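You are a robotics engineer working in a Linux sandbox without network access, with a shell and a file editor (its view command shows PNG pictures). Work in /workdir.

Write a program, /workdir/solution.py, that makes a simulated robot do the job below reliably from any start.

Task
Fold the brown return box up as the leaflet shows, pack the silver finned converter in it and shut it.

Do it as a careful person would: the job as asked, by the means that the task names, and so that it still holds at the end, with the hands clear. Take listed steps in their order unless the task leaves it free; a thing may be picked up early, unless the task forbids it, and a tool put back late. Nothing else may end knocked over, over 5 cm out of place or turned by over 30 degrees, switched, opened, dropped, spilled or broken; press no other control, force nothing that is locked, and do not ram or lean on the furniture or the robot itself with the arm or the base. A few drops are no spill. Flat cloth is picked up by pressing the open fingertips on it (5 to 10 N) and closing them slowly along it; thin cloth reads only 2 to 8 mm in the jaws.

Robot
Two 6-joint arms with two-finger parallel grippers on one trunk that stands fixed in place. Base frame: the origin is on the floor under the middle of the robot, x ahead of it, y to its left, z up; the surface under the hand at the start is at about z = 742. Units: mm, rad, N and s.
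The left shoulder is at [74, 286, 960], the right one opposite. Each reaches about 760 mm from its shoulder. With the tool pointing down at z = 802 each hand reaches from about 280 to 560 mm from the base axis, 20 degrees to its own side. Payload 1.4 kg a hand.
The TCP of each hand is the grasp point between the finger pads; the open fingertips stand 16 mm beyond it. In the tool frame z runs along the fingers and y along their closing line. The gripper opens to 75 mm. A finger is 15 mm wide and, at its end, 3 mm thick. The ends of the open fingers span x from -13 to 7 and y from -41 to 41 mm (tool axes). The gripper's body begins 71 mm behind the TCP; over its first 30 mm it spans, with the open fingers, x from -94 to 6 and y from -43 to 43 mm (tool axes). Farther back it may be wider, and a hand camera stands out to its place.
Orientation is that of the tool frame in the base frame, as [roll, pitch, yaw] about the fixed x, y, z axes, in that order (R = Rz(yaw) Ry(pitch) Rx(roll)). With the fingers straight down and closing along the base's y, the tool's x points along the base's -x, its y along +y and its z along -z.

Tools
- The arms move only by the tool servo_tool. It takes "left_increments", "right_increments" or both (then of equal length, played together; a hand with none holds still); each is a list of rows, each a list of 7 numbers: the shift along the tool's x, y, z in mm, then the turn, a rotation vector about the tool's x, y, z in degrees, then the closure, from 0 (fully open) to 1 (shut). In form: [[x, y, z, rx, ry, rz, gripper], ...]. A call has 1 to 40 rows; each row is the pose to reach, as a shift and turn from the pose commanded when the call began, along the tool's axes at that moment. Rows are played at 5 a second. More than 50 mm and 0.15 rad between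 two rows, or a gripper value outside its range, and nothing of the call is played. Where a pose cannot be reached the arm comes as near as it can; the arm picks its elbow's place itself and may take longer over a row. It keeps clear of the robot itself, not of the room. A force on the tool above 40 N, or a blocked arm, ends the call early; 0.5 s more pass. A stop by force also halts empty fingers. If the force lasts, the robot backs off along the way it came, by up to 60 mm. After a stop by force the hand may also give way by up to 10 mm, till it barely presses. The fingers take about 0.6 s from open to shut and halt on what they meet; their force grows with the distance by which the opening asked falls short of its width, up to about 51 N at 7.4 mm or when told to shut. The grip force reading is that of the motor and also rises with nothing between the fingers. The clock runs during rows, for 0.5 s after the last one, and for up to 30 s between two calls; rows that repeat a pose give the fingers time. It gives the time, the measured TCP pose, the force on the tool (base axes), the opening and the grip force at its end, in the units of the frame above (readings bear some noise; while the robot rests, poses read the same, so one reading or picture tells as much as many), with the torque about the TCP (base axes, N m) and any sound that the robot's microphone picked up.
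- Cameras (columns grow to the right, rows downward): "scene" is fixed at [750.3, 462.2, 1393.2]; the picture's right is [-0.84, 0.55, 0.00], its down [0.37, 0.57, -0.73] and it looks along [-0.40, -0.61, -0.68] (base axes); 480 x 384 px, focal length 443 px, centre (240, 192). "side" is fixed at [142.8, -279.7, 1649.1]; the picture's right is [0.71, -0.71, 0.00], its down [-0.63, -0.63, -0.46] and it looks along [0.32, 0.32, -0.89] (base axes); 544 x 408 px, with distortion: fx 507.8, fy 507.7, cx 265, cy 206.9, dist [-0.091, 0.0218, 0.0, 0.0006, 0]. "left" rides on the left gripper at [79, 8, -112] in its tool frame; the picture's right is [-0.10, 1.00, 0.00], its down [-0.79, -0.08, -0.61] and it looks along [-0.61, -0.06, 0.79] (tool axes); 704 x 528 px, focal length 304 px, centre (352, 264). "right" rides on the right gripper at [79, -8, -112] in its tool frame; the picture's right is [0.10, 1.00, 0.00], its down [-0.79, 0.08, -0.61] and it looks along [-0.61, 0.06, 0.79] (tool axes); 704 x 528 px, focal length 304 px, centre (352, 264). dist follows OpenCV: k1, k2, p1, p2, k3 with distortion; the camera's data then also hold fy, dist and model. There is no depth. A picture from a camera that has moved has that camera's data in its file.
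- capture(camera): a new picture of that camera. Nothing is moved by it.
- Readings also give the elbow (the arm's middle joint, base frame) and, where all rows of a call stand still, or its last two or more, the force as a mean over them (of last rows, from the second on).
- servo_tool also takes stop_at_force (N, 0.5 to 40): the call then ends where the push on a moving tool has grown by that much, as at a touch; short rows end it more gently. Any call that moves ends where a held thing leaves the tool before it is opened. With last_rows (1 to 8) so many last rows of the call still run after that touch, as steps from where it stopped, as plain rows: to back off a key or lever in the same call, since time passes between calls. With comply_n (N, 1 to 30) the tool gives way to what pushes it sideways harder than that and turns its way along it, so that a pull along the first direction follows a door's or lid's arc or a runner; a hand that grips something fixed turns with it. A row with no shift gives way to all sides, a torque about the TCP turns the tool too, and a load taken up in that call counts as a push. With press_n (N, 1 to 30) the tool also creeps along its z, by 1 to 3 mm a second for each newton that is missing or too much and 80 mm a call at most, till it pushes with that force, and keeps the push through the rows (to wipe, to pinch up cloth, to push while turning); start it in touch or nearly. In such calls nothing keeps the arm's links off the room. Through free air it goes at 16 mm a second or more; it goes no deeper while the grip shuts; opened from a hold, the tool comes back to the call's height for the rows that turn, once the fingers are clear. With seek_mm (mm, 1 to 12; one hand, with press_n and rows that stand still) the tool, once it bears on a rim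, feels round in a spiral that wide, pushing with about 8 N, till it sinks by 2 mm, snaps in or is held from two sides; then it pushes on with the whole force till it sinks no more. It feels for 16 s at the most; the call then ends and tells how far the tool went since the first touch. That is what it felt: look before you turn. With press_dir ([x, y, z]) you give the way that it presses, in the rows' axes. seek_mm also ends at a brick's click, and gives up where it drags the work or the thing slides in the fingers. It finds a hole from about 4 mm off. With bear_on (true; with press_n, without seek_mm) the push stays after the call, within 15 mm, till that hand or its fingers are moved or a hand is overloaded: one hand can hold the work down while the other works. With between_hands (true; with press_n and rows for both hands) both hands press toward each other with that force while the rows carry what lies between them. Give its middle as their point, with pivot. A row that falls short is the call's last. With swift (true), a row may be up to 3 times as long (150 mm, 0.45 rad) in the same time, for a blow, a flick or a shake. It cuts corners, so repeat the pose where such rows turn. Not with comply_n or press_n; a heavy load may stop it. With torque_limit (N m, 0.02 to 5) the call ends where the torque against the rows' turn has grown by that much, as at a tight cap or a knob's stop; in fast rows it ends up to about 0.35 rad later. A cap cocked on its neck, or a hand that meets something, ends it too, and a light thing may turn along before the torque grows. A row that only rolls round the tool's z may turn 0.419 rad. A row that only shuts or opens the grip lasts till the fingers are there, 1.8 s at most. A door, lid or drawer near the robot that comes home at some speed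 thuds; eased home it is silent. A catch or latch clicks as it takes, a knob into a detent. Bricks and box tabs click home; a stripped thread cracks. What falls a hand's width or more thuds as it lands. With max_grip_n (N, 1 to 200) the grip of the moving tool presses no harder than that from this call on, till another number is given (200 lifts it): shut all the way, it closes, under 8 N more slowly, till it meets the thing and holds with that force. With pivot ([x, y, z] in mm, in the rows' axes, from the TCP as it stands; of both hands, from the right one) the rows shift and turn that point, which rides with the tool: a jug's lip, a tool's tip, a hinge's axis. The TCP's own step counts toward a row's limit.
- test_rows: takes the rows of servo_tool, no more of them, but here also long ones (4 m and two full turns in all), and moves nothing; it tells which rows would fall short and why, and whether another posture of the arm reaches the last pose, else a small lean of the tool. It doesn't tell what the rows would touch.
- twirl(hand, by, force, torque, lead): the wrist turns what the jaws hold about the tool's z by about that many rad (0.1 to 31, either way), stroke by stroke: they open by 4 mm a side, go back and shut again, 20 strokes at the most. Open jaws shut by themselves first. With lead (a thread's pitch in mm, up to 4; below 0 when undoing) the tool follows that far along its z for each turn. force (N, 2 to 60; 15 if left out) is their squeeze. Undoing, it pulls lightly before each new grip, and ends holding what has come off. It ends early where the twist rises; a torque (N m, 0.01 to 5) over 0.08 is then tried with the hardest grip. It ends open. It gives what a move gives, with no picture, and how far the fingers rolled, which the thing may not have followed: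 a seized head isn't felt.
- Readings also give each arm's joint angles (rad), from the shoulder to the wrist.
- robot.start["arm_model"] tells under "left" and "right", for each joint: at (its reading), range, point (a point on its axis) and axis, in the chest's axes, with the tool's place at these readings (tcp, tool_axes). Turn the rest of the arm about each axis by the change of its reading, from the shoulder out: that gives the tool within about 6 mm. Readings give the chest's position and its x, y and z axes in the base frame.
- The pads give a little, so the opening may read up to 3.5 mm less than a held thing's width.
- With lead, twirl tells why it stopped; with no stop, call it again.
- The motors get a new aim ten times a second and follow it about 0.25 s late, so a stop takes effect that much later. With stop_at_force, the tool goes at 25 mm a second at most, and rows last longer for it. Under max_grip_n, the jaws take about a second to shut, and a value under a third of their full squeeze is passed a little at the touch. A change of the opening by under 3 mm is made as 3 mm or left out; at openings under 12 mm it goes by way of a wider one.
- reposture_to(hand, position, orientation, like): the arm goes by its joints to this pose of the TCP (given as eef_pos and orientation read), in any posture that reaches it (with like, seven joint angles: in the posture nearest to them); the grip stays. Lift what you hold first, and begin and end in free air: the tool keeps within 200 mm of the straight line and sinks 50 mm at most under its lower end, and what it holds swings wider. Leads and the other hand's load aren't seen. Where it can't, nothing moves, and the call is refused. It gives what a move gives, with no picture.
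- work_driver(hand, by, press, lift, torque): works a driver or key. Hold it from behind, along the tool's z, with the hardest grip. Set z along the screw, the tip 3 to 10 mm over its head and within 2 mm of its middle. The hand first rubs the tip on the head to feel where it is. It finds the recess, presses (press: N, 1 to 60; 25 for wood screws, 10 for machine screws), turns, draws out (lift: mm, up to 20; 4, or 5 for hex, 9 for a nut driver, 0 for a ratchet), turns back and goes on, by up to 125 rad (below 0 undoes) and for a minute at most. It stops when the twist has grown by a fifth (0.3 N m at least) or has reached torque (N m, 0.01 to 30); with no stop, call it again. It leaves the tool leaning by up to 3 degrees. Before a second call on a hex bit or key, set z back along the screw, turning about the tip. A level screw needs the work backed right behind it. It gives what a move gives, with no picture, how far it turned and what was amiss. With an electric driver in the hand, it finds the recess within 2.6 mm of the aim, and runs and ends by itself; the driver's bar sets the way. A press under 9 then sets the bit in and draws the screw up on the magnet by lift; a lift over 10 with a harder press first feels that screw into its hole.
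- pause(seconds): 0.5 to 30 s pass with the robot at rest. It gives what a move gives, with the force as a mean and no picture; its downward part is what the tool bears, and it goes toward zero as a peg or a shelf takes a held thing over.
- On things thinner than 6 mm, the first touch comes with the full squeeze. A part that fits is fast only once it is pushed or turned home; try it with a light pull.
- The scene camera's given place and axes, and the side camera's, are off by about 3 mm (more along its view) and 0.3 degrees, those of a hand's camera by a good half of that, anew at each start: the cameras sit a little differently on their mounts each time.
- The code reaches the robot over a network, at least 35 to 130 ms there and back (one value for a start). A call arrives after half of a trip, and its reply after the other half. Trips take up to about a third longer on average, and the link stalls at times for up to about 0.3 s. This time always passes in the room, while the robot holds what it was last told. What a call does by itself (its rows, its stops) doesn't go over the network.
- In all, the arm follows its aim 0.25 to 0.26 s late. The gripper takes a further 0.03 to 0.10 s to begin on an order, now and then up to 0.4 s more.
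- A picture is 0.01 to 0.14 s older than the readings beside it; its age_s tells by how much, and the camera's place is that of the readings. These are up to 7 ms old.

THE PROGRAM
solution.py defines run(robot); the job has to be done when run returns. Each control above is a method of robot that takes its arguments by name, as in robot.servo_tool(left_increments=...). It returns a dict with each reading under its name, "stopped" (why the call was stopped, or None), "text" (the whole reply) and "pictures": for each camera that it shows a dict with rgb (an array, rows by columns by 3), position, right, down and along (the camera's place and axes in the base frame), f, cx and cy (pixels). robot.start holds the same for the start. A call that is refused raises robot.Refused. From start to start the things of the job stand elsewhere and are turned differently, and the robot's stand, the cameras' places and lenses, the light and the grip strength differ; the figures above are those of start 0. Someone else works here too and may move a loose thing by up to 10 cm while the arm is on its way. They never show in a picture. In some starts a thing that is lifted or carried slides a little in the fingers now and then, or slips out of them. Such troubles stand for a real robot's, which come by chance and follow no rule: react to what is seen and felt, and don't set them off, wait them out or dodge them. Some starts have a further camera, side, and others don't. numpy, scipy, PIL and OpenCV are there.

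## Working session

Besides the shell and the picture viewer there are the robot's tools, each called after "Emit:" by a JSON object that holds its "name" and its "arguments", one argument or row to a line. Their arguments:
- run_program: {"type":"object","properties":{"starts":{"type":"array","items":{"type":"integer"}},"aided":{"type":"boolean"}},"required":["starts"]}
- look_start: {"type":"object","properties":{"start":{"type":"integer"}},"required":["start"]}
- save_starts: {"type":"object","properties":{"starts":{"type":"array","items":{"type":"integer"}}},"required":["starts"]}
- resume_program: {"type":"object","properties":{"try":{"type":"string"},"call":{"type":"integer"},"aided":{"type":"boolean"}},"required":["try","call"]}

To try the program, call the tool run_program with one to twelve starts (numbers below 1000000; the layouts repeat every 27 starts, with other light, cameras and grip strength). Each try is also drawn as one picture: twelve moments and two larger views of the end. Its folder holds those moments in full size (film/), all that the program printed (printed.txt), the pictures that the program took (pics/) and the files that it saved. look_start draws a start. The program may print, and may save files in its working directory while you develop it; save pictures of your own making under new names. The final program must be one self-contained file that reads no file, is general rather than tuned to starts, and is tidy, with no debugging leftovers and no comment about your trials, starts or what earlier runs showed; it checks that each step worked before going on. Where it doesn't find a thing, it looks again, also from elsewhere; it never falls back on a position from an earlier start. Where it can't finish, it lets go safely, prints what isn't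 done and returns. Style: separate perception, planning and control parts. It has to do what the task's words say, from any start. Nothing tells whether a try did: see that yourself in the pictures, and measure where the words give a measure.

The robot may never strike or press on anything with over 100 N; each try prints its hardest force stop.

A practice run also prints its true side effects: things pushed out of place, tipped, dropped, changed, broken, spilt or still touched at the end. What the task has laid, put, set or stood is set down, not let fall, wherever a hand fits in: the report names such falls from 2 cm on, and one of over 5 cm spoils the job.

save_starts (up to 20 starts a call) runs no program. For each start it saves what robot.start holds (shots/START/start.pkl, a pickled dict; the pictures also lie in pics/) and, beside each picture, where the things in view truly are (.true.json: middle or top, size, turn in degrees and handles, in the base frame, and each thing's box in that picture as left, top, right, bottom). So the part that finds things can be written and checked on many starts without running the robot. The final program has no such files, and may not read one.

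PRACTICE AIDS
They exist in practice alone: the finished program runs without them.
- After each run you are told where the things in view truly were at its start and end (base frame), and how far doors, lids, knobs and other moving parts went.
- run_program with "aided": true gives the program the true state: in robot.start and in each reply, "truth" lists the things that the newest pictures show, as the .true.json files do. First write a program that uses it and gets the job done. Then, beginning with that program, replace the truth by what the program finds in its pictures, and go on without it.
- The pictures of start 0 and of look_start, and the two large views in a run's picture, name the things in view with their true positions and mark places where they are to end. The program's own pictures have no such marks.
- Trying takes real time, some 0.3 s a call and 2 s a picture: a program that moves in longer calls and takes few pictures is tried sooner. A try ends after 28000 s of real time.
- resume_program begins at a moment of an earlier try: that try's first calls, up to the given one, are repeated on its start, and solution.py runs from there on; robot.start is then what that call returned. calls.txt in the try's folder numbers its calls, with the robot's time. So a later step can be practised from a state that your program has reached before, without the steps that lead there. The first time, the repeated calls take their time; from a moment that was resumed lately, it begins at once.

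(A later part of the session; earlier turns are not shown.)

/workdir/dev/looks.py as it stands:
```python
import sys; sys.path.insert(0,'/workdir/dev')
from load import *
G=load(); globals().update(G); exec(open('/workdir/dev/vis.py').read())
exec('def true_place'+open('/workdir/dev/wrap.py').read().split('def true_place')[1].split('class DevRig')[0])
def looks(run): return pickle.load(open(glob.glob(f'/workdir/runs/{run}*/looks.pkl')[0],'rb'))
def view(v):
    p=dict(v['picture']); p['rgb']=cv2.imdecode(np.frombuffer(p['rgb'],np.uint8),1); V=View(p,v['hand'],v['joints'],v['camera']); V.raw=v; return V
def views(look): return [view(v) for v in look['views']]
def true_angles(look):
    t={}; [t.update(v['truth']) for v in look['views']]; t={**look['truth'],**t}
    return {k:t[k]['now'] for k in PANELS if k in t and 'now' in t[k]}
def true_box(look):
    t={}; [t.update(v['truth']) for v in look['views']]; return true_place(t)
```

View /workdir/v/m1.png

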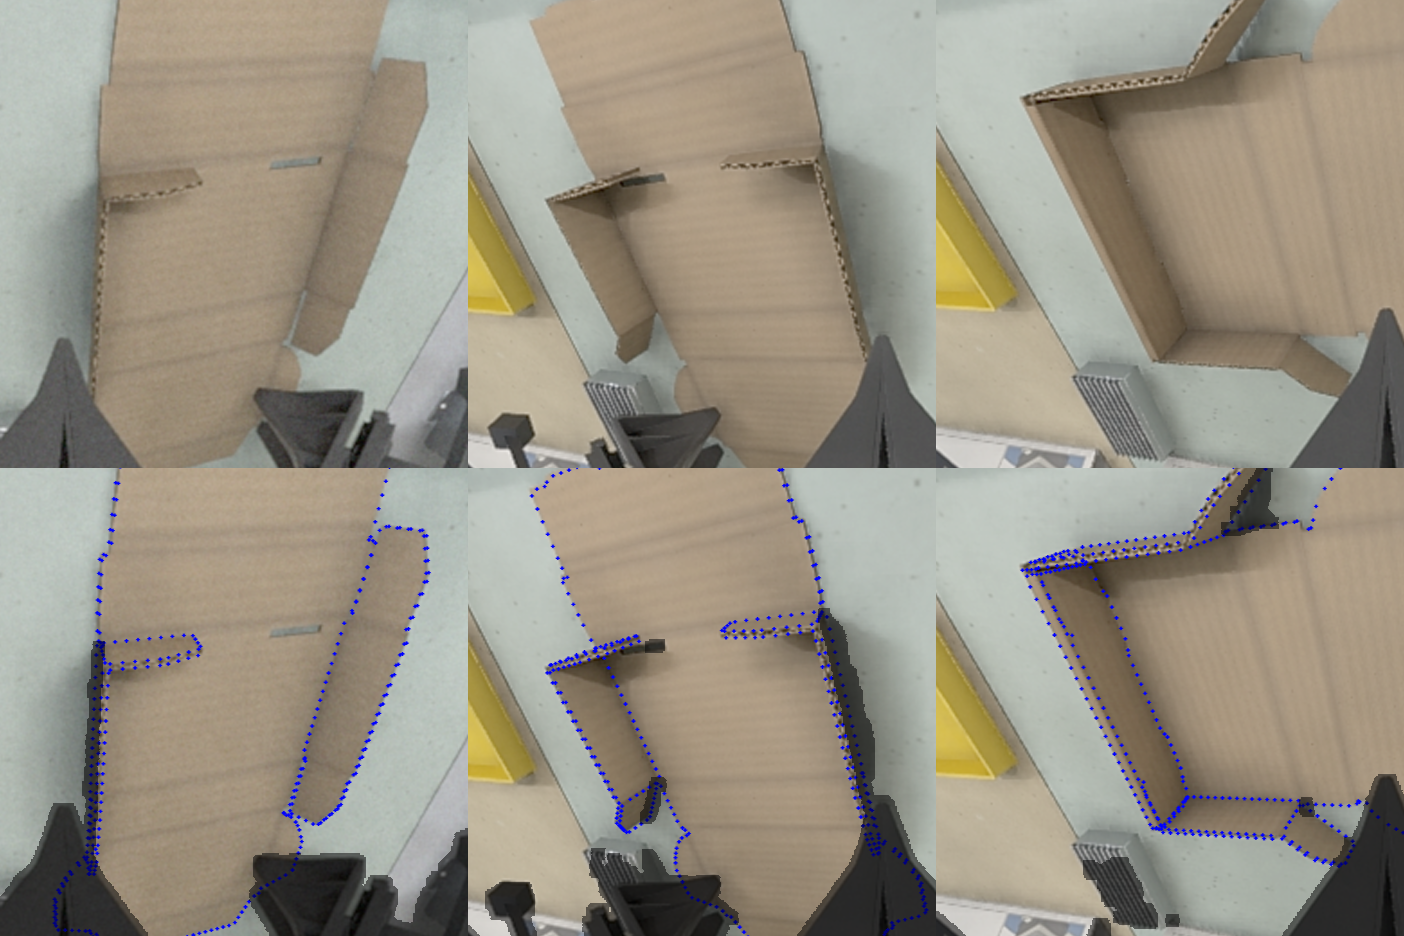

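```bash
cd /workdir; export OMP_NUM_THREADS=1; R="069_start39 069_start53 069_start36:0:42 069_start33 069_start41:0:40"; (python3 dev/evalfit.py $R CHANGED=1 NOEXP=1 SURPRISE=60 EDGE_WEIGHT=6 SHOW=9 > /tmp/e1 2>&1 &  python3 dev/evalfit.py $R CHANGED=1 SURPRISE=60 EDGE_WEIGHT=6 SHOW=6 > /tmp/e2 2>&1; wait); cat /tmp/e1; echo; cat /tmp/e2
```

```text
39 23 misfit 0.016 rs 68/72(72) rfe -1/85(-1)
39 27 misfit 0.010 ls 64/70(70) lfe -1/85(-1)
39 36 misfit 0.013 fw 67/53(34) wt 7/33(6)
39 37 misfit 0.008 wt 49/79(33)
53 17 misfit 0.013 rfe -1/85(-1)
53 21 misfit 0.013 ls 65/70(70) lfe -1/57(-1)
53 23 misfit 0.010 ls 72/82(70) lbe -56/-64(-1)
53 28 misfit 0.010 fw 36/27(1) wt 4/22(0)
53 33 misfit 0.017 wt 68/51(19) iw 8/27(0)
53 36 misfit 0.019 wt 24/17(51) iw 5/15(27)
53 39 misfit 0.017 wt 61/47(17) iw 41/55(15)
36 20 misfit 0.009 rs 64/70(70) rfe -1/85(-1)
36 24 misfit 0.008 lfe -1/47(-1)
36 26 misfit 0.004 ls 73/82(70) lbe -46/-56(-1)
36 32 misfit 0.020 fw 72/52(36) wt 2/33(3) iw 1/8(1)
36 33 misfit 0.007 wt 41/79(33) iw 7/99(8)
36 41 misfit 0.013 bw 7/-0(0) lid 41/50(-0)
33 17 misfit 0.007 rfe 0/85(0)
33 18 misfit 0.009 rs 72/82(61) rbe -64/-73(1)
33 21 misfit 0.007 lfe -1/54(-1)
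33 23 misfit 0.004 ls 74/81(70) lbe -50/-60(-1)
33 29 misfit 0.014 fw 61/53(37) wt 8/31(3) iw 16/5(1)
33 30 misfit 0.012 wt 37/52(31) iw 18/6(5)
33 36 misfit 0.015 wt 58/53(54) iw 29/39(8) rs 44/66(83)
33 39 misfit 0.011 fw 59/54(52) wt 0/14(53) iw 26/20(39)
41 24 misfit 0.017 rfe -1/85(-1)
41 28 misfit 0.014 lfe -1/46(-1)
41 36 misfit 0.010 fw 64/52(33) wt 8/31(10)
41 37 misfit 0.014 fw 76/53(52) wt 48/53(31) iw 7/52(4)
time 1.87
ls n38 0.9,6.4 (old 1.2,2.9) | rs n26 1.3,8.4 (old 2.2,5.6) | rfe n5 85.7,86.4 (old 3.4,3.4) | rbe n17 1.5,7.8 (old 1.8,8.4) | lfe n9 47.1,63.7 (old 3.3,3.5) | lbe n30 1.1,7.4 (old 1.8,10.6) | fw n21 2.6,14.1 (old 1.0,2.8) | wt n21 13.9,30.1 (old 5.4,26.5) | iw n15 9.6,34.6 (old 11.9,43.3) | bw n4 2.3,6.2 (old 34.2,40.8) | lid n2 6.9,8.7 (old 48.6,50.0) | rw n1 0.0,0.0 (old 23.8,23.8) | lw n1 0.5,0.5 (old 4.7,4.7)

39 37 misfit 0.005 wt 67/79(81) iw 108/100(98)
39 47 misfit 0.271 bw 42/6(42) rw 68/84(88)
39 49 misfit 0.050 bw 12/6(36)
53 28 misfit 0.007 fw 36/27(36) wt 4/22(2)
53 33 misfit 0.017 wt 41/51(42) iw 37/27(66)
53 36 misfit 0.019 wt 10/17(42) iw 21/15(66)
53 39 misfit 0.017 wt 58/47(42) iw 43/55(66)
36 21 misfit 0.006 rs 75/83(80) rbe -65/-72(-70)
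36 33 misfit 0.006 wt 56/79(81)
36 41 misfit 0.023 bw 20/-0(43) lid 28/50(-0)
33 14 misfit 0.009 rs 68/61(69)
33 17 misfit 0.007 rfe 0/85(88)
33 30 misfit 0.012 fw 62/54(53) wt 7/52(42) iw 44/6(66)
33 33 misfit 0.011 wt 18/54(42) iw 45/8(66)
33 36 misfit 0.015 wt 44/53(42) iw 45/39(66) rs 44/66(60)
33 39 misfit 0.013 fw 59/54(53) wt 4/14(42) ls 50/55(27)
41 24 misfit 0.017 rfe 0/85(88)
41 25 misfit 0.017 rs 75/82(80) rbe -64/-71(-70)
41 36 misfit 0.011 wt 23/31(33) ls 85/81(80)
time 1.81
ls n38 0.9,3.4 (old 1.2,2.9) | rs n26 1.2,7.1 (old 2.2,5.6) | rfe n5 0.8,84.9 (old 3.4,3.4) | rbe n17 1.5,5.6 (old 1.8,8.4) | lfe n9 0.4,1.6 (old 3.3,3.5) | lbe n30 1.0,2.1 (old 1.8,10.6) | fw n21 1.5,5.2 (old 1.0,2.8) | wt n21 6.2,23.7 (old 5.4,26.5) | iw n15 4.2,26.5 (old 11.9,43.3) | bw n4 13.4,31.6 (old 34.2,40.8) | lid n2 13.8,20.6 (old 48.6,50.0) | rw n1 15.5,15.5 (old 23.8,23.8) | lw n1 1.7,1.7 (old 4.7,4.7)
```

```bash
cd /workdir; for n in 53; do grep -n "== 9\|== 1[0-2]" runs/069_start$n/printed.txt; awk '$1>=270 && $1<=335' runs/069_start$n/trace.txt | cut -c1-190 | sed 's/lfe8[0-9] //; s/rfe8[0-9] //; s/lbe-[0-9]* //; s/rbe-[0-9]* //; s/ o\[[^]]*\]//'; done
```

```text
37:== 9 turn the box crosswise: ok, attempts 1, call 270, t 561
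41:== 10 lift the front wall: ok, attempts 1, call 285, t 592
43:== 11 crease the front wall's top: ok, attempts 1, call 301, t 624
58:== 12 roll the inner wall in and lock its tabs: FAILED, attempts 3, call 456, t 934
271 l aim (34 12 72) is (36 12 74) open 0.0 F[-1.5 0.2 0.8] | [369.8, 121.8, 85.4] ls71 rs77 rbe-71
273 l aim (34 12 16) is (34 11 18) open 0.0 F[-1.4 -0.2 1.6] | [369.8, 121.8, 85.4] ls71 rs77 rbe-71
274 l aim (34 12 5) is (35 12 4) open 0.0 F[-0.9 0.1 26.5] | [369.6, 122.4, 85.2] ls81 rs84 rbe-70
276 r aim (-139 12 70) is (-141 11 72) open 39.9 F[-1.5 -2.5 0.7] | [369.6, 122.4, 85.2] ls81 rs84 rbe-70
277 r aim (-138 12 14) is (-138 10 18) open 39.9 F[-0.1 -0.2 0.4] | [369.6, 122.4, 85.2] ls81 rs84 rbe-70
278 r aim (-136 12 1) is (-140 11 -1) open 39.9 F[0.3 -1.0 5.9] | [369.6, 122.4, 85.2] ls81 rs84 rbe-70
279 r aim (-127 12 0) is (-132 10 0) open 41.3 F[-2.6 -14.4 3.5] | [369.8, 123.0, 85.2] ls81 rs84 rbe-71
280 r aim (-124 12 23) is (-123 9 29) open 40.9 F[-0.8 -9.7 0.9] | [370.2, 124.2, 85.4] ls81 rs84 fw11 wt14 iw12
281 r aim (-106 12 51) is (-89 9 60) open 40.2 F[-2.1 -4.1 -0.5] | [370.4, 124.6, 85.6] ls82 rs84 fw30 wt44 iw10
282 r aim (-60 12 62) is (-52 9 71) open 40.2 F[-2.5 -4.6 0.9] | [370.4, 124.6, 85.6] ls82 rs84 fw62 wt45 iw10
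283 r aim (-160 12 100) is (-162 13 96) open 39.9 F[0.9 1.6 0.0] | [370.4, 124.6, 85.6] ls82 rs84 fw27 wt22
284 r aim (-167 21 165) is (-166 18 162) open 0.0 F[1.6 2.4 -0.3] | [370.4, 124.4, 85.6] ls82 rs84 fw27 wt22
286 r aim (-155 12 90) is (-155 11 91) open 12.6 F[0.1 0.5 1.1] | [370.4, 124.4, 85.6] ls82 rs84 fw27 wt22
287 r aim (-94 12 48) is (-87 10 57) open 34.3 F[-1.4 -2.5 0.1] | [370.4, 124.2, 85.6] ls82 rs84 fw45 wt27 iw2
288 r aim (-53 12 70) is (-49 9 77) open 34.3 F[-0.8 -2.7 1.8] | [370.4, 124.2, 85.6] ls82 rs84 fw69 wt35 iw6
289 r aim (-43 12 69) is (-36 9 78) open 34.6 F[3.2 -0.7 0.3] | [370.4, 124.2, 85.6] ls82 rs84 fw62 wt29 iw3
290 r aim (-49 14 62) is (-38 11 72) open 34.6 F[0.8 -1.4 1.0] | [370.4, 124.2, 85.6] ls82 rs84 fw61 wt28 iw3
291 r aim (-43 15 56) is (-41 12 58) open 34.6 F[1.7 -3.0 0.9] | [370.4, 124.2, 85.6] ls82 rs84 fw55 wt25
292 r aim (-37 15 62) is (-39 12 58) open 34.6 F[-4.3 -7.1 2.0] | [370.4, 124.2, 85.6] ls82 rs84 fw57 wt25
293 r aim (-23 15 61) is (-37 12 57) open 37.8 F[-1.4 -7.1 7.5] | [370.4, 124.4, 85.6] ls82 rs84 fw56 wt25
294 r aim (-14 15 62) is (-31 12 60) open 37.8 F[-0.3 -8.2 8.1] | [370.4, 124.4, 85.6] ls82 rs84 fw64 wt25
295 r aim (-3 15 53) is (-10 12 64) open 37.4 F[-0.8 -6.0 13.3] | [370.4, 124.6, 85.6] ls82 rs84 lfe94 rfe96 fw91 wt30
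296 r aim (-11 15 42) is (-9 12 65) open 37.4 F[-0.1 -4.2 15.2] | [370.4, 124.6, 85.6] ls81 rs84 lfe105 rfe112 fw92 wt36
297 r aim (-17 15 25) is (-7 12 67) open 39.5 F[-0.1 -3.9 20.6] | [370.4, 124.8, 85.6] ls81 rs84 lfe114 rfe127 fw93 wt41
298 r aim (-25 15 11) is (-7 13 68) open 39.2 F[-0.6 -5.6 24.4] | [370.4, 124.8, 85.6] ls81 rs83 lfe127 rfe142 fw94 wt45
299 r aim (-110 12 100) is (-111 13 96) open 34.3 F[-0.1 -0.2 -1.0] | [370.4, 124.8, 85.6] ls82 rs84 fw41 wt20
300 r aim (-167 21 165) is (-167 22 162) open 0.0 F[0.2 0.0 -1.7] | [370.4, 124.8, 85.6] ls82 rs84 fw41 wt20
302 r aim (-109 12 108) is (-110 11 111) open 42.0 F[2.1 -0.1 1.1] | [370.4, 124.6, 85.6] ls82 rs84 fw41 wt20
303 r aim (-44 12 64) is (-45 13 64) open 42.0 F[-1.5 -1.6 0.2] | [370.4, 124.6, 85.6] ls82 rs84 fw48 wt20
304 r aim (-29 12 59) is (-38 12 59) open 42.0 F[-6.2 -6.9 5.4] | [370.4, 124.4, 85.6] ls82 rs84 fw53 wt20
305 r aim (-22 12 59) is (-31 12 63) open 42.0 F[-2.9 -6.5 6.0] | [370.4, 124.6, 85.6] ls82 rs84 fw64 wt20
306 r aim (-14 12 50) is (-25 11 57) open 42.0 F[-2.6 -6.4 9.6] | [370.4, 124.6, 85.6] ls81 rs84 fw70 wt20
307 r aim (-12 13 47) is (-20 11 59) open 42.0 F[-2.0 -5.5 10.0] | [370.4, 124.6, 85.6] ls81 rs84 fw79 wt20
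308 r aim (-9 13 35) is (-11 12 59) open 41.6 F[-1.3 -4.8 15.5] | [370.4, 124.8, 85.6] ls81 rs84 lfe92 rfe92 fw91 wt20
309 r aim (-14 14 24) is (-11 11 59) open 41.6 F[-0.9 -4.8 20.3] | [370.4, 124.8, 85.6] ls81 rs84 lfe93 rfe95 fw91 wt20
310 r aim (-19 14 5) is (-10 12 55) open 41.3 F[-3.1 -5.0 23.1] | [370.4, 124.8, 85.6] ls81 rs84 lfe93 rfe95 fw91 wt20
311 r aim (-22 14 4) is (-10 12 55) open 41.3 F[-0.1 -3.3 23.6] | [370.4, 124.8, 85.6] ls81 rs84 lfe93 rfe95 fw91 wt20
312 r aim (-26 13 -4) is (-49 13 3) open 35.3 F[-0.8 -1.8 12.1] | [370.4, 124.2, 85.6] ls81 rs84 fw44 wt22
313 r aim (-2 12 18) is (-49 14 2) open 35.0 F[-3.2 -6.0 7.8] | [370.4, 124.2, 85.6] ls81 rs84 fw50 wt22
314 r aim (-52 12 8) is (-77 14 5) open 28.3 F[-2.9 -7.3 4.0] | [370.4, 124.2, 85.6] ls81 rs84 fw60 wt23
315 r aim (-51 12 9) is (-62 12 6) open 12.6 F[2.6 3.3 -3.4] | [370.4, 124.2, 85.6] ls82 rs84 fw74 wt18
316 r aim (-46 12 20) is (-41 8 25) open 15.7 F[1.9 -0.7 -0.3] | [370.4, 124.2, 85.6] ls82 rs84 fw88 wt18
317 r aim (-46 12 18) is (-48 10 19) open 2.8 F[2.0 1.2 1.5] | [370.4, 124.2, 85.6] ls82 rs84 fw90 wt7 iw-2
318 l aim (34 12 65) is (35 14 62) open 0.0 F[0.1 -0.2 -1.5] | [370.4, 124.2, 85.6] ls81 rs83 fw90 wt7 iw-2
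319 l aim (-25 55 62) is (-23 53 65) open 0.0 F[0.7 1.2 1.4] | [370.4, 124.8, 85.6] ls81 rs83 fw89 wt7 iw-2
320 l aim (-48 55 52) is (-44 52 51) open 0.0 F[0.6 3.0 1.4] | [370.2, 124.6, 86.1] ls81 rs83 fw89 wt7 iw-2
321 l aim (-51 57 53) is (-46 56 49) open 0.0 F[0.8 3.9 2.8] | [368.2, 123.0, 86.5] ls79 rs84 fw89 wt7 iw-2
322 l aim (-48 55 41) is (-31 62 6) open 0.0 F[2.4 -1.3 13.1] | [367.4, 124.0, 86.6] ls81 rs82 fw89 wt8 iw-3
323 r aim (-46 12 6) is (-49 12 15) open 2.8 F[0.5 -0.3 25.9] | [367.4, 124.2, 86.9] ls81 rs83 fw89 wt9 iw-4
324 r aim (-46 12 6) is (-49 11 15) open 2.8 F[1.9 1.6 3.2] | [367.4, 124.2, 86.9] ls81 rs83 fw89 wt9 iw-4
325 r aim (-46 12 20) is (-45 9 31) open 15.0 F[-3.7 -3.9 0.2] | [367.4, 124.2, 86.9] ls81 rs83 fw86 wt16
326 r aim (-46 12 18) is (-48 10 25) open 2.4 F[-2.9 -3.8 2.5] | [367.4, 124.2, 86.9] ls81 rs83 fw89 wt6
327 r aim (-46 12 6) is (-49 11 24) open 2.4 F[-1.0 -2.1 27.3] | [367.4, 124.2, 86.9] ls81 rs83 fw88 wt6
328 r aim (-46 12 6) is (-49 11 25) open 2.4 F[-2.4 -4.9 5.7] | [367.4, 124.2, 86.9] ls81 rs83 fw89 wt6
329 r aim (-46 12 20) is (-52 14 31) open 14.7 F[-1.3 -2.7 -1.2] | [367.4, 124.2, 86.9] ls81 rs83 fw76 wt15
330 r aim (-46 12 18) is (-50 15 24) open 3.1 F[3.3 2.6 1.6] | [367.4, 124.2, 86.9] ls81 rs83 fw87 wt9 iw-3
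331 r aim (-46 12 6) is (-49 10 14) open 2.8 F[-2.3 -0.9 25.7] | [367.4, 124.6, 86.9] ls81 rs83 lfe90 rfe90 fw90 wt9 iw-4
332 r aim (-46 12 6) is (-50 10 14) open 2.8 F[-2.7 -1.6 2.9] | [367.4, 124.6, 86.9] ls81 rs83 lfe90 rfe90 fw90 wt9 iw-4
333 l aim (35 65 85) is (35 68 83) open 0.0 F[0.0 -0.9 -0.1] | [367.6, 125.0, 86.6] ls80 rs83 fw90 wt9 iw-3
334 r aim (-46 12 10) is (-47 11 11) open 19.9 F[-2.7 -2.3 0.5] | [367.6, 139.2, 86.9] ls77 rs80 fw64 wt18
335 r aim (-46 12 80) is (-48 11 75) open 29.0 F[0.9 1.5 -0.2] | [367.6, 147.2, 86.1] ls72 rs74 fw53 wt19
```

```bash
cd /workdir; f(){ awk -v a=$2 -v b=$3 '$1>=a && $1<=b' runs/069_start$1/trace.txt | cut -c1-190 | sed 's/lfe8[0-9] //; s/rfe8[0-9] //; s/lbe-[0-9]* //; s/rbe-[0-9]* //; s/ o\[[^]]*\]//; s/ | \[[^]]*\]//; s/aim //; s/ open / o/'; }; echo 39; f 39 325 372; echo 33; grep "== 1[01]\|== 9\|Trying\|STOP" runs/069_start33/printed.txt | tail -12 | cut -c1-200;  f 33 281 335
```

```text
39
325 r (-106 12 51) is (-100 12 57) o40.3 F[0.1 -4.3 0.9] ls80 rs82 fw34 wt18 iw12
326 r (-60 12 62) is (-54 12 67) o40.3 F[-3.7 -5.7 1.1] ls80 rs82 fw79 wt13 iw6
327 r (-160 12 100) is (-160 14 95) o40.0 F[-0.7 0.4 -1.0] ls80 rs82 fw34 wt6
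328 r (-165 37 165) is (-164 36 162) o0.0 F[2.3 0.7 0.2] ls80 rs82 fw34 wt6
330 r (-155 12 90) is (-154 11 91) o14.0 F[1.1 0.8 0.7] ls80 rs82 fw34 wt6
331 r (-94 12 48) is (-86 11 53) o33.8 F[-0.8 -1.6 -0.3] ls80 rs82 fw54 wt8
332 r (-53 12 70) is (-52 12 69) o33.8 F[-1.2 -3.2 0.1] ls80 rs82 fw85 wt9 iw3
333 r (-43 12 69) is (-40 12 71) o33.8 F[-1.3 -4.5 0.6] ls80 rs82 lfe92 rfe92 fw91 wt13 iw6
334 r (-46 12 67) is (-40 11 71) o33.8 F[3.0 -0.2 1.7] ls80 rs82 lfe92 rfe92 fw91 wt14 iw6
335 r (-39 13 62) is (-36 12 65) o36.7 F[-0.4 -4.4 4.6] ls80 rs82 lfe104 rfe108 fw93 wt18 iw10
336 r (-36 13 62) is (-34 12 64) o36.7 F[-2.1 -5.0 4.1] ls80 rs81 lfe108 rfe114 fw93 wt20 iw10
337 r (-28 13 55) is (-25 12 58) o37.1 F[-4.0 -6.2 7.0] ls80 rs82 lfe110 rfe116 fw93 wt38 iw12
338 r (-23 13 47) is (-19 12 49) o37.1 F[-2.9 -3.0 6.5] ls80 rs82 lfe109 rfe113 fw93 wt61 iw12
339 r (-21 13 42) is (-19 12 47) o37.4 F[-4.3 -5.3 10.4] ls81 rs82 lfe109 rfe112 fw93 wt63 iw15
340 r (-20 13 40) is (-19 12 46) o37.1 F[-2.8 -2.7 10.8] ls82 rs82 lfe110 rfe111 fw93 wt64 iw16
341 r (-110 12 100) is (-110 13 96) o33.5 F[0.3 0.7 -1.5] ls80 rs82 fw53 wt33 iw4
342 r (-165 37 165) is (-165 37 161) o0.0 F[0.1 -0.6 -0.9] ls80 rs82 fw53 wt33 iw4
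344 r (-109 12 108) is (-109 11 109) o42.5 F[2.7 2.7 0.9] ls80 rs82 fw53 wt33 iw4
345 r (-44 12 64) is (-45 12 64) o42.5 F[-1.6 -2.3 0.5] ls80 rs82 fw80 wt38 iw4
346 r (-29 12 59) is (-29 12 58) o42.5 F[-0.6 -1.3 3.0] ls80 rs82 lfe94 rfe94 fw90 wt46 iw6
347 r (-22 12 53) is (-24 12 52) o42.5 F[-3.7 -3.8 4.3] ls81 rs82 lfe100 rfe100 fw92 wt56 iw9
348 r (-20 12 54) is (-23 12 52) o42.5 F[-0.8 -3.5 2.2] ls81 rs82 lfe102 rfe102 fw92 wt58 iw9
349 r (-15 12 47) is (-22 12 47) o42.5 F[-1.8 -2.5 9.3] ls82 rs82 lfe103 rfe103 fw92 wt62 iw15
350 r (-12 12 46) is (-21 12 46) o42.5 F[-1.6 -4.9 9.7] ls82 rs82 lfe103 rfe103 fw92 wt62 iw18
351 r (-8 12 38) is (-21 12 43) o39.6 F[-4.0 -5.9 12.5] ls82 rs82 lfe102 rfe102 fw92 wt60 iw31
352 r (-5 12 35) is (-21 12 42) o39.6 F[-1.9 -5.3 11.6] ls82 rs82 lfe102 rfe102 fw92 wt60 iw34
353 r (-4 12 24) is (-23 12 38) o36.7 F[-1.6 -4.0 13.6] ls83 rs83 lfe99 rfe99 fw92 wt52 iw58
354 r (0 12 18) is (-25 15 4) o36.7 F[-1.3 -1.2 4.5] ls88 rs88 fw87 wt85 iw65
355 r (-51 12 8) is (-50 15 3) o30.2 F[-3.0 -3.1 2.2] ls88 rs88 lfe90 rfe90 fw88 wt82 iw62
356 r (-41 15 4) is (-41 15 4) o22.0 F[-0.4 0.7 -0.4] ls87 rs87 fw88 wt72 iw88
357 l (33 10 5) is (37 9 2) o0.0 F[-0.6 -0.7 29.5] ls87 rs87 fw88 wt72 iw87
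358 r (-45 14 3) is (-45 14 3) o14.0 F[-0.6 -0.8 0.7] ls87 rs87 lfe90 rfe90 fw89 wt71 iw101
359 l (33 10 5) is (37 10 2) o0.0 F[-2.5 -2.9 29.1] ls87 rs87 lfe90 rfe90 fw89 wt71 iw102
360 r (-51 12 9) is (-52 13 4) o13.7 F[6.8 7.4 -4.6] ls87 rs87 lfe90 rfe90 fw89 wt71 iw102
361 r (-46 12 20) is (-46 15 15) o13.3 F[0.0 -0.1 -4.7] ls87 rs87 lfe90 rfe90 fw89 wt70 iw102
362 r (-46 12 18) is (-47 16 14) o9.0 F[1.5 1.7 -0.4] ls88 rs88 lfe90 rfe90 fw90 wt70 iw110
363 l (34 12 65) is (40 12 50) o0.0 F[0.3 1.0 -3.6] ls88 rs88 lfe90 rfe90 fw90 wt70 iw110
364 l (-25 55 62) is (-19 52 44) o0.0 F[0.2 2.5 1.3] ls88 rs88 lfe90 rfe90 fw90 wt70 iw111
365 l (-48 55 52) is (-38 53 30) o0.0 F[0.5 1.9 0.0] ls88 rs88 lfe90 rfe90 fw90 wt70 iw111
366 l (-56 57 69) is (-49 54 45) o0.0 F[-0.8 0.4 -0.7] ls88 rs88 lfe90 rfe90 fw90 wt70 iw111
367 l (-48 55 41) is (-44 55 33) o0.0 F[-1.6 2.2 26.7] ls88 rs88 lfe90 rfe90 fw90 wt80 iw100
368 l (35 65 85) is (39 65 68) o0.0 F[3.4 -0.2 -4.1] ls88 rs88 lfe90 rfe90 fw90 wt81 iw100
369 r (-46 12 10) is (-46 11 12) o20.2 F[-5.2 -6.1 1.3] ls88 rs88 lfe90 rfe90 fw89 wt79 iw100
370 r (-46 12 80) is (-45 12 79) o26.3 F[6.9 6.8 -0.4] ls88 rs88 lfe90 rfe90 fw89 wt79 iw100
371 l (166 32 165) is (163 34 157) o0.0 F[0.2 -0.8 -1.3] ls88 rs88 lfe90 rfe90 fw89 wt79 iw100
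372 r (-164 38 165) is (-164 38 164) o0.0 F[1.6 0.4 0.0] lfe90 rfe90 fw89 wt79 iw100
33
== 9 turn the box crosswise: ok, attempts 1, call 268, t 587
== 10 lift the front wall: ok, attempts 1, call 284, t 621
== 11 crease the front wall's top: ok, attempts 1, call 300, t 650
Trying to roll the inner wall in and lock its tabs: the right hand was kept from its path.
   STOP call 357 stopped in row 14 (right hand): the arm was blocked (hand on something outside); the commanded pose is now the
Trying to roll the inner wall in and lock its tabs: stopped in row 14 (right hand): the arm was blocked (hand on something outside); the commanded pose is now the measured one.
Trying to roll the inner wall in and lock its tabs: the left hand was kept from its path.
281 r (-60 12 62) is (-54 11 68) o40.2 F[-2.8 -4.1 1.2] ls70 rs84 fw80 wt10 iw6
282 r (-160 12 100) is (-161 13 95) o39.9 F[-0.2 -0.5 -1.3] ls70 rs84 fw37 wt3
283 r (-165 33 165) is (-166 32 163) o0.0 F[1.3 1.1 0.6] ls70 rs84 fw37 wt3
285 r (-155 12 90) is (-155 11 92) o14.0 F[-0.4 1.0 0.8] ls70 rs84 fw37 wt3
286 r (-94 12 48) is (-85 10 55) o33.9 F[-1.5 -2.3 -0.3] ls70 rs84 fw58 wt4
287 r (-53 12 70) is (-52 12 70) o33.9 F[-2.0 -3.5 0.5] ls70 rs84 fw86 wt6 iw3
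288 r (-43 12 69) is (-41 12 70) o33.9 F[-2.4 -5.0 0.0] ls70 rs83 lfe93 rfe96 fw91 wt11 iw7
289 r (-45 12 68) is (-41 12 70) o33.9 F[-0.5 -2.0 1.1] ls70 rs83 lfe93 rfe96 fw91 wt11 iw7
290 r (-37 13 64) is (-34 12 68) o36.8 F[-0.8 -4.7 3.7] ls70 rs83 lfe97 rfe116 fw93 wt16 iw12
291 r (-36 13 62) is (-32 12 66) o36.8 F[-0.9 -3.4 3.5] ls70 rs83 lfe98 rfe124 fw93 wt19 iw12
292 r (-27 13 55) is (-24 12 62) o37.1 F[1.3 -3.3 6.5] ls70 rs83 lfe103 rfe136 fw94 wt29 iw16
293 r (-27 13 52) is (-23 11 60) o37.1 F[0.3 -2.2 6.0] ls71 rs83 lfe105 rfe136 fw94 wt34 iw16
294 r (-23 14 43) is (-16 11 50) o37.4 F[-4.0 -3.8 6.6] ls76 rs84 lfe114 rfe119 fw93 wt57 iw16
295 r (-25 14 44) is (-17 11 50) o37.4 F[2.7 0.9 4.7] ls76 rs84 lfe114 rfe118 fw92 wt57 iw16
296 r (-25 15 39) is (-17 10 49) o37.8 F[2.0 0.8 8.2] ls77 rs84 lfe115 rfe114 fw92 wt60 iw16
297 r (-25 17 36) is (-17 11 48) o37.8 F[0.3 0.3 10.0] ls77 rs84 lfe116 rfe113 fw92 wt61 iw16
298 r (-110 12 100) is (-111 13 95) o33.9 F[-3.6 -0.3 -1.3] ls70 rs84 fw53 wt31 iw5
299 r (-165 33 165) is (-165 35 162) o0.0 F[0.7 -0.4 -1.0] ls70 rs84 fw53 wt31 iw5
301 r (-109 12 108) is (-109 11 110) o41.6 F[1.0 0.3 -0.3] ls70 rs84 fw53 wt31 iw5
302 r (-44 12 64) is (-45 13 64) o41.6 F[-1.6 -2.7 0.9] ls70 rs84 fw78 wt35 iw5
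303 r (-29 12 59) is (-29 13 59) o41.6 F[-5.2 -5.3 2.5] ls70 rs84 lfe99 rfe90 fw89 wt42 iw8
304 r (-22 12 53) is (-24 12 54) o41.6 F[-1.4 -2.6 4.7] ls72 rs84 lfe107 rfe95 fw91 wt50 iw10
305 r (-20 12 52) is (-23 12 52) o41.6 F[-2.8 -2.8 5.4] ls73 rs84 lfe109 rfe96 fw91 wt53 iw11
306 r (-16 12 45) is (-20 12 47) o42.0 F[-4.5 -3.4 8.5] ls77 rs83 lfe115 rfe104 fw92 wt62 iw14
307 r (-14 12 44) is (-19 12 45) o42.0 F[-1.5 -3.5 8.1] ls79 rs83 lfe119 rfe121 fw93 wt64 iw14
308 r (-13 12 36) is (-18 12 44) o39.2 F[0.9 -0.2 9.7] ls81 rs83 lfe122 rfe134 fw94 wt67 iw15
309 r (-12 12 32) is (-18 12 43) o39.2 F[-0.6 -1.8 11.9] ls82 rs83 lfe123 rfe133 fw94 wt68 iw15
310 r (-13 12 20) is (-19 12 43) o36.4 F[-2.7 -2.7 13.7] ls82 rs83 lfe123 rfe130 fw93 wt68 iw16
311 r (-12 12 10) is (-19 12 42) o36.4 F[-1.6 -2.7 17.1] ls83 rs83 lfe124 rfe126 fw93 wt69 iw17
312 r (-51 12 8) is (-48 12 40) o28.7 F[-2.9 -5.7 14.5] ls84 rs84 lfe124 rfe126 fw93 wt70 iw18
313 r (-51 12 9) is (-40 12 42) o15.7 F[1.6 0.3 8.9] ls83 rs83 lfe124 rfe123 fw93 wt73 iw11
314 r (-46 12 20) is (-35 12 46) o15.4 F[-1.8 -2.2 3.7] ls79 rs83 lfe115 rfe101 fw91 wt67 iw11
315 r (-46 12 18) is (-32 11 46) o0.0 F[-1.4 -0.4 7.1] ls79 rs83 lfe108 rfe93 fw85 wt72 iw14
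316 l (34 12 65) is (34 15 62) o0.0 F[-0.4 -0.3 -1.5] ls80 rs83 lfe109 rfe93 fw85 wt72 iw14
317 l (-25 55 62) is (-25 53 65) o0.0 F[0.4 1.1 2.7] ls80 rs83 lfe109 rfe93 fw85 wt72 iw14
318 l (-48 55 52) is (-46 56 54) o0.0 F[-1.0 1.1 1.5] ls80 rs83 lfe109 rfe93 fw85 wt73 iw14
319 l (-49 54 51) is (-48 56 52) o0.0 F[0.5 0.0 -0.1] ls80 rs83 lfe109 rfe93 fw85 wt73 iw14
320 l (-48 55 41) is (-47 58 41) o0.0 F[0.0 0.8 21.5] ls87 rs87 lfe116 rfe97 fw87 wt85 iw7
321 r (-46 12 6) is (-32 13 35) o0.0 F[-2.5 -3.6 31.3] ls92 rs90 lfe116 rfe96 fw87 wt93 iw7
322 r (-46 12 6) is (-18 21 120) o0.0 F[7.4 6.6 0.0] ls85 rs86 lfe104 rfe91 fw83 wt84 iw10
323 r (-20 20 113) is (-20 20 113) o15.0 F[1.7 2.4 0.7] ls85 rs86 lfe104 rfe91 fw83 wt84 iw10
324 l (-48 55 41) is (-66 35 127) o0.0 F[-1.1 1.9 -0.4] ls70 rs66 fw54 wt52 iw6
325 l (-48 55 41) is (-65 35 127) o0.0 F[0.0 0.8 -3.7] ls70 rs66 fw54 wt52 iw6
326 l (-12 63 105) is (-15 51 162) o0.0 F[3.2 -7.4 -12.4] ls70 rs66 fw54 wt52 iw6
327 N  F ls70 rs66 fw54 wt52 iw6
328 r (-165 33 165) is (-162 34 165) o0.0 F[2.1 2.0 0.6] ls70 rs66 fw54 wt52 iw6
329 l (165 37 165) is (166 11 194) o0.0 F[-0.5 -2.0 -0.8] ls70 fw54 wt52 iw6
332 r (-165 33 165) is (-166 33 166) o0.0 F[-1.2 -1.0 0.4] ls70 fw54 wt52 iw6
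333 l (34 12 72) is (14 -17 158) o0.0 F[1.2 0.8 0.9] ls70 rs66 fw54 wt52 iw6
335 l (34 12 16) is (-9 -27 105) o0.0 F[-0.5 0.8 0.6] ls70 rs66 fw54 wt52 iw6
```

```bash
cd /workdir; sed -n 354,372p runs/069_start39/calls.txt | cut -c1-330; f(){ awk -v a=$2 -v b=$3 '$1>=a && $1<=b' runs/069_start$1/trace.txt | cut -c1-190 | sed 's/lfe8[0-9] //; s/rfe8[0-9] //;  s/ o\[[^]]*\]//; s/aim //; s/ open / o/'; }; f 33 236 274; grep "== 1[12]\|STOP\|heard" runs/069_start36/printed.txt | cut -c1-100
```

```text
354 705.3 s servo_tool
355 707.3 s servo_tool
356 708.9 s servo_tool
357 710.5 s servo_tool
358 713.3 s servo_tool
359 714.9 s servo_tool
360 715.9 s servo_tool
361 718.1 s servo_tool
362 720.1 s servo_tool
363 722.5 s servo_tool
364 725.5 s servo_tool
365 727.5 s servo_tool
366 729.1 s servo_tool
367 733.4 s servo_tool
368 737.0 s servo_tool
369 738.5 s servo_tool
370 740.9 s servo_tool
371 744.8 s servo_tool
372 747.6 s servo_tool
236 l (-65 67 77) is (-67 66 76) o23.1 F[-0.3 0.0 -1.6] | [383.4, 106.6, -6.7] ls70 rs80 lfe54 rbe-62 bw-3 lid2
237 l (-49 161 165) is (-51 161 163) o0.0 F[-0.7 -0.6 -0.8] | [383.4, 106.6, -6.7] ls70 rs80 lfe54 rbe-62 bw-3 lid2
239 l (-65 71 78) is (-67 71 78) o39.9 F[2.0 0.3 0.0] | [383.4, 106.6, -6.7] ls70 rs80 lfe54 rbe-62 bw-3 lid2
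240 l (-65 62 29) is (-64 62 31) o39.9 F[1.7 -0.1 1.3] | [383.4, 106.6, -6.7] ls70 rs80 lfe54 rbe-62 bw-3 lid2
241 l (-65 58 23) is (-62 58 25) o2.1 F[-1.6 -0.1 2.6] | [384.0, 107.4, -7.2] ls74 rs83 lfe56 rbe-61
242 l (-14 73 20) is (-12 70 21) o2.1 F[0.8 -0.4 -0.7] | [382.2, 105.0, -5.9] ls77 rs71 lfe159 rbe-62 fw4 bw-15 lid10
243 l (-47 61 78) is (-50 61 76) o23.1 F[-0.1 -0.9 -1.1] | [381.4, 105.0, -6.0] ls70 rs81 rbe-59
244 l (-50 161 165) is (-51 162 165) o0.0 F[-1.2 -0.7 -0.3] | [381.4, 105.0, -6.0] ls70 rs81 rbe-59
246 l (79 89 69) is (76 90 72) o39.9 F[-3.3 1.6 1.0] | [381.4, 105.0, -6.0] ls70 rs81 rbe-59
247 l (79 88 19) is (81 87 23) o39.9 F[0.5 -0.4 1.3] | [381.4, 105.0, -6.0] ls70 rs81 rbe-59
248 l (79 82 18) is (80 81 22) o2.1 F[0.1 0.0 1.4] | [381.4, 105.0, -6.0] ls86 rs82 rbe-59
249 l (34 113 17) is (39 110 21) o2.1 F[5.0 -0.8 -2.1] | [381.4, 105.0, -6.0] ls86 rs81 lbe-111 rbe-59 bw-3
250 l (63 112 72) is (62 111 68) o23.1 F[-0.1 -0.2 -1.3] | [381.4, 105.0, -6.0] ls81 rs81 lbe-60 rbe-59 bw-2
251 l (-48 162 165) is (-47 162 165) o0.0 F[2.2 0.1 0.2] | [381.4, 105.0, -6.0] ls81 rs81 lbe-60 rbe-59 bw-2
253 r (153 -74 3) is (154 -75 4) o39.9 F[6.0 3.2 -1.7] | [383.2, 105.2, -5.3] ls79 rs79 lbe-58 rbe-63 bw-2
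254 r (153 -74 3) is (154 -73 4) o39.9 F[0.1 0.5 0.4] | [383.8, 105.0, -4.6] ls78 rs78 lbe-58 rbe-64 bw-2
255 r (145 -97 105) is (143 -98 99) o39.9 F[-0.9 0.1 -0.9] | [382.6, 104.9, -5.4] ls75 rs68 lbe-58 rbe-63 bw-2
256 r (-22 -167 165) is (-21 -165 164) o0.0 F[1.6 1.4 0.4] | [382.6, 104.8, -5.3] ls75 rs68 lbe-58 rbe-63 bw-2
259 r (-34 -302 220) is (-33 -301 219) o0.0 F[0.6 1.9 0.9] | [382.6, 104.7, -5.2] ls75 lbe-58 bw-2
260 l (0 -95 73) is (-2 -97 74) o36.0 F[-2.7 3.4 -0.2] | [382.6, 104.8, -5.3] ls75 rs68 lbe-58 rbe-63 bw-2
261 l (0 -84 21) is (-1 -88 25) o36.0 F[0.8 -0.5 0.6] | [382.6, 104.8, -5.3] ls75 rs68 lbe-58 rbe-63 bw-2
262 l (0 -85 19) is (0 -86 20) o2.1 F[2.2 -2.5 -0.3] | [382.2, 103.6, -4.4] ls74 rs78 lbe-54 rbe-63 fw2 bw-3
263 l (83 -19 21) is (79 -19 20) o2.1 F[2.3 -1.0 0.0] | [371.2, 87.8, 87.6] ls70 rs78 lbe-45 rbe-69 bw-3
264 l (97 -18 72) is (97 -19 74) o23.1 F[-10.2 3.6 -0.3] | [371.2, 87.6, 87.6] ls70 rs66 lbe-45 rbe-69 bw-3
265 l (165 35 165) is (164 35 165) o0.0 F[2.4 0.2 0.8] | [371.2, 87.8, 87.6] ls70 rs66 lbe-45 rbe-69 bw-3
266 r (-165 35 165) is (-169 35 164) o0.0 F[-2.2 -1.3 0.0] | [371.1, 87.7, 87.7] ls70 lbe-45 bw-3
269 r (-166 31 165) is (-168 30 163) o0.0 F[2.3 -0.1 -0.4] | [371.1, 87.7, 87.7] ls70 lbe-45 bw-3
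270 l (34 12 72) is (36 10 73) o0.0 F[2.8 1.2 -1.0] | [371.2, 87.6, 87.6] ls70 rs66 lbe-45 rbe-69 bw-3
272 l (34 12 16) is (34 9 20) o0.0 F[-1.4 0.4 1.0] | [371.2, 87.6, 87.6] ls70 rs66 lbe-45 rbe-69 bw-3
273 l (34 12 5) is (36 10 1) o0.0 F[0.6 -0.4 25.4] | [371.4, 89.6, 88.2] ls70 rs83 lbe-45 rbe-69
   STOP call 160 stopped in row 12 (left hand): the force on the tool passed its limit at 40 N (the 
== 11 crease the front wall's top: ok, attempts 1, call 301, t 611
   STOP call 313 stopped in row 10 (right hand): the held thing left the tool; the commanded pose is
   call 323 heard: click, click
== 12 roll the inner wall in and lock its tabs: ok, attempts 1, call 331, t 673
```

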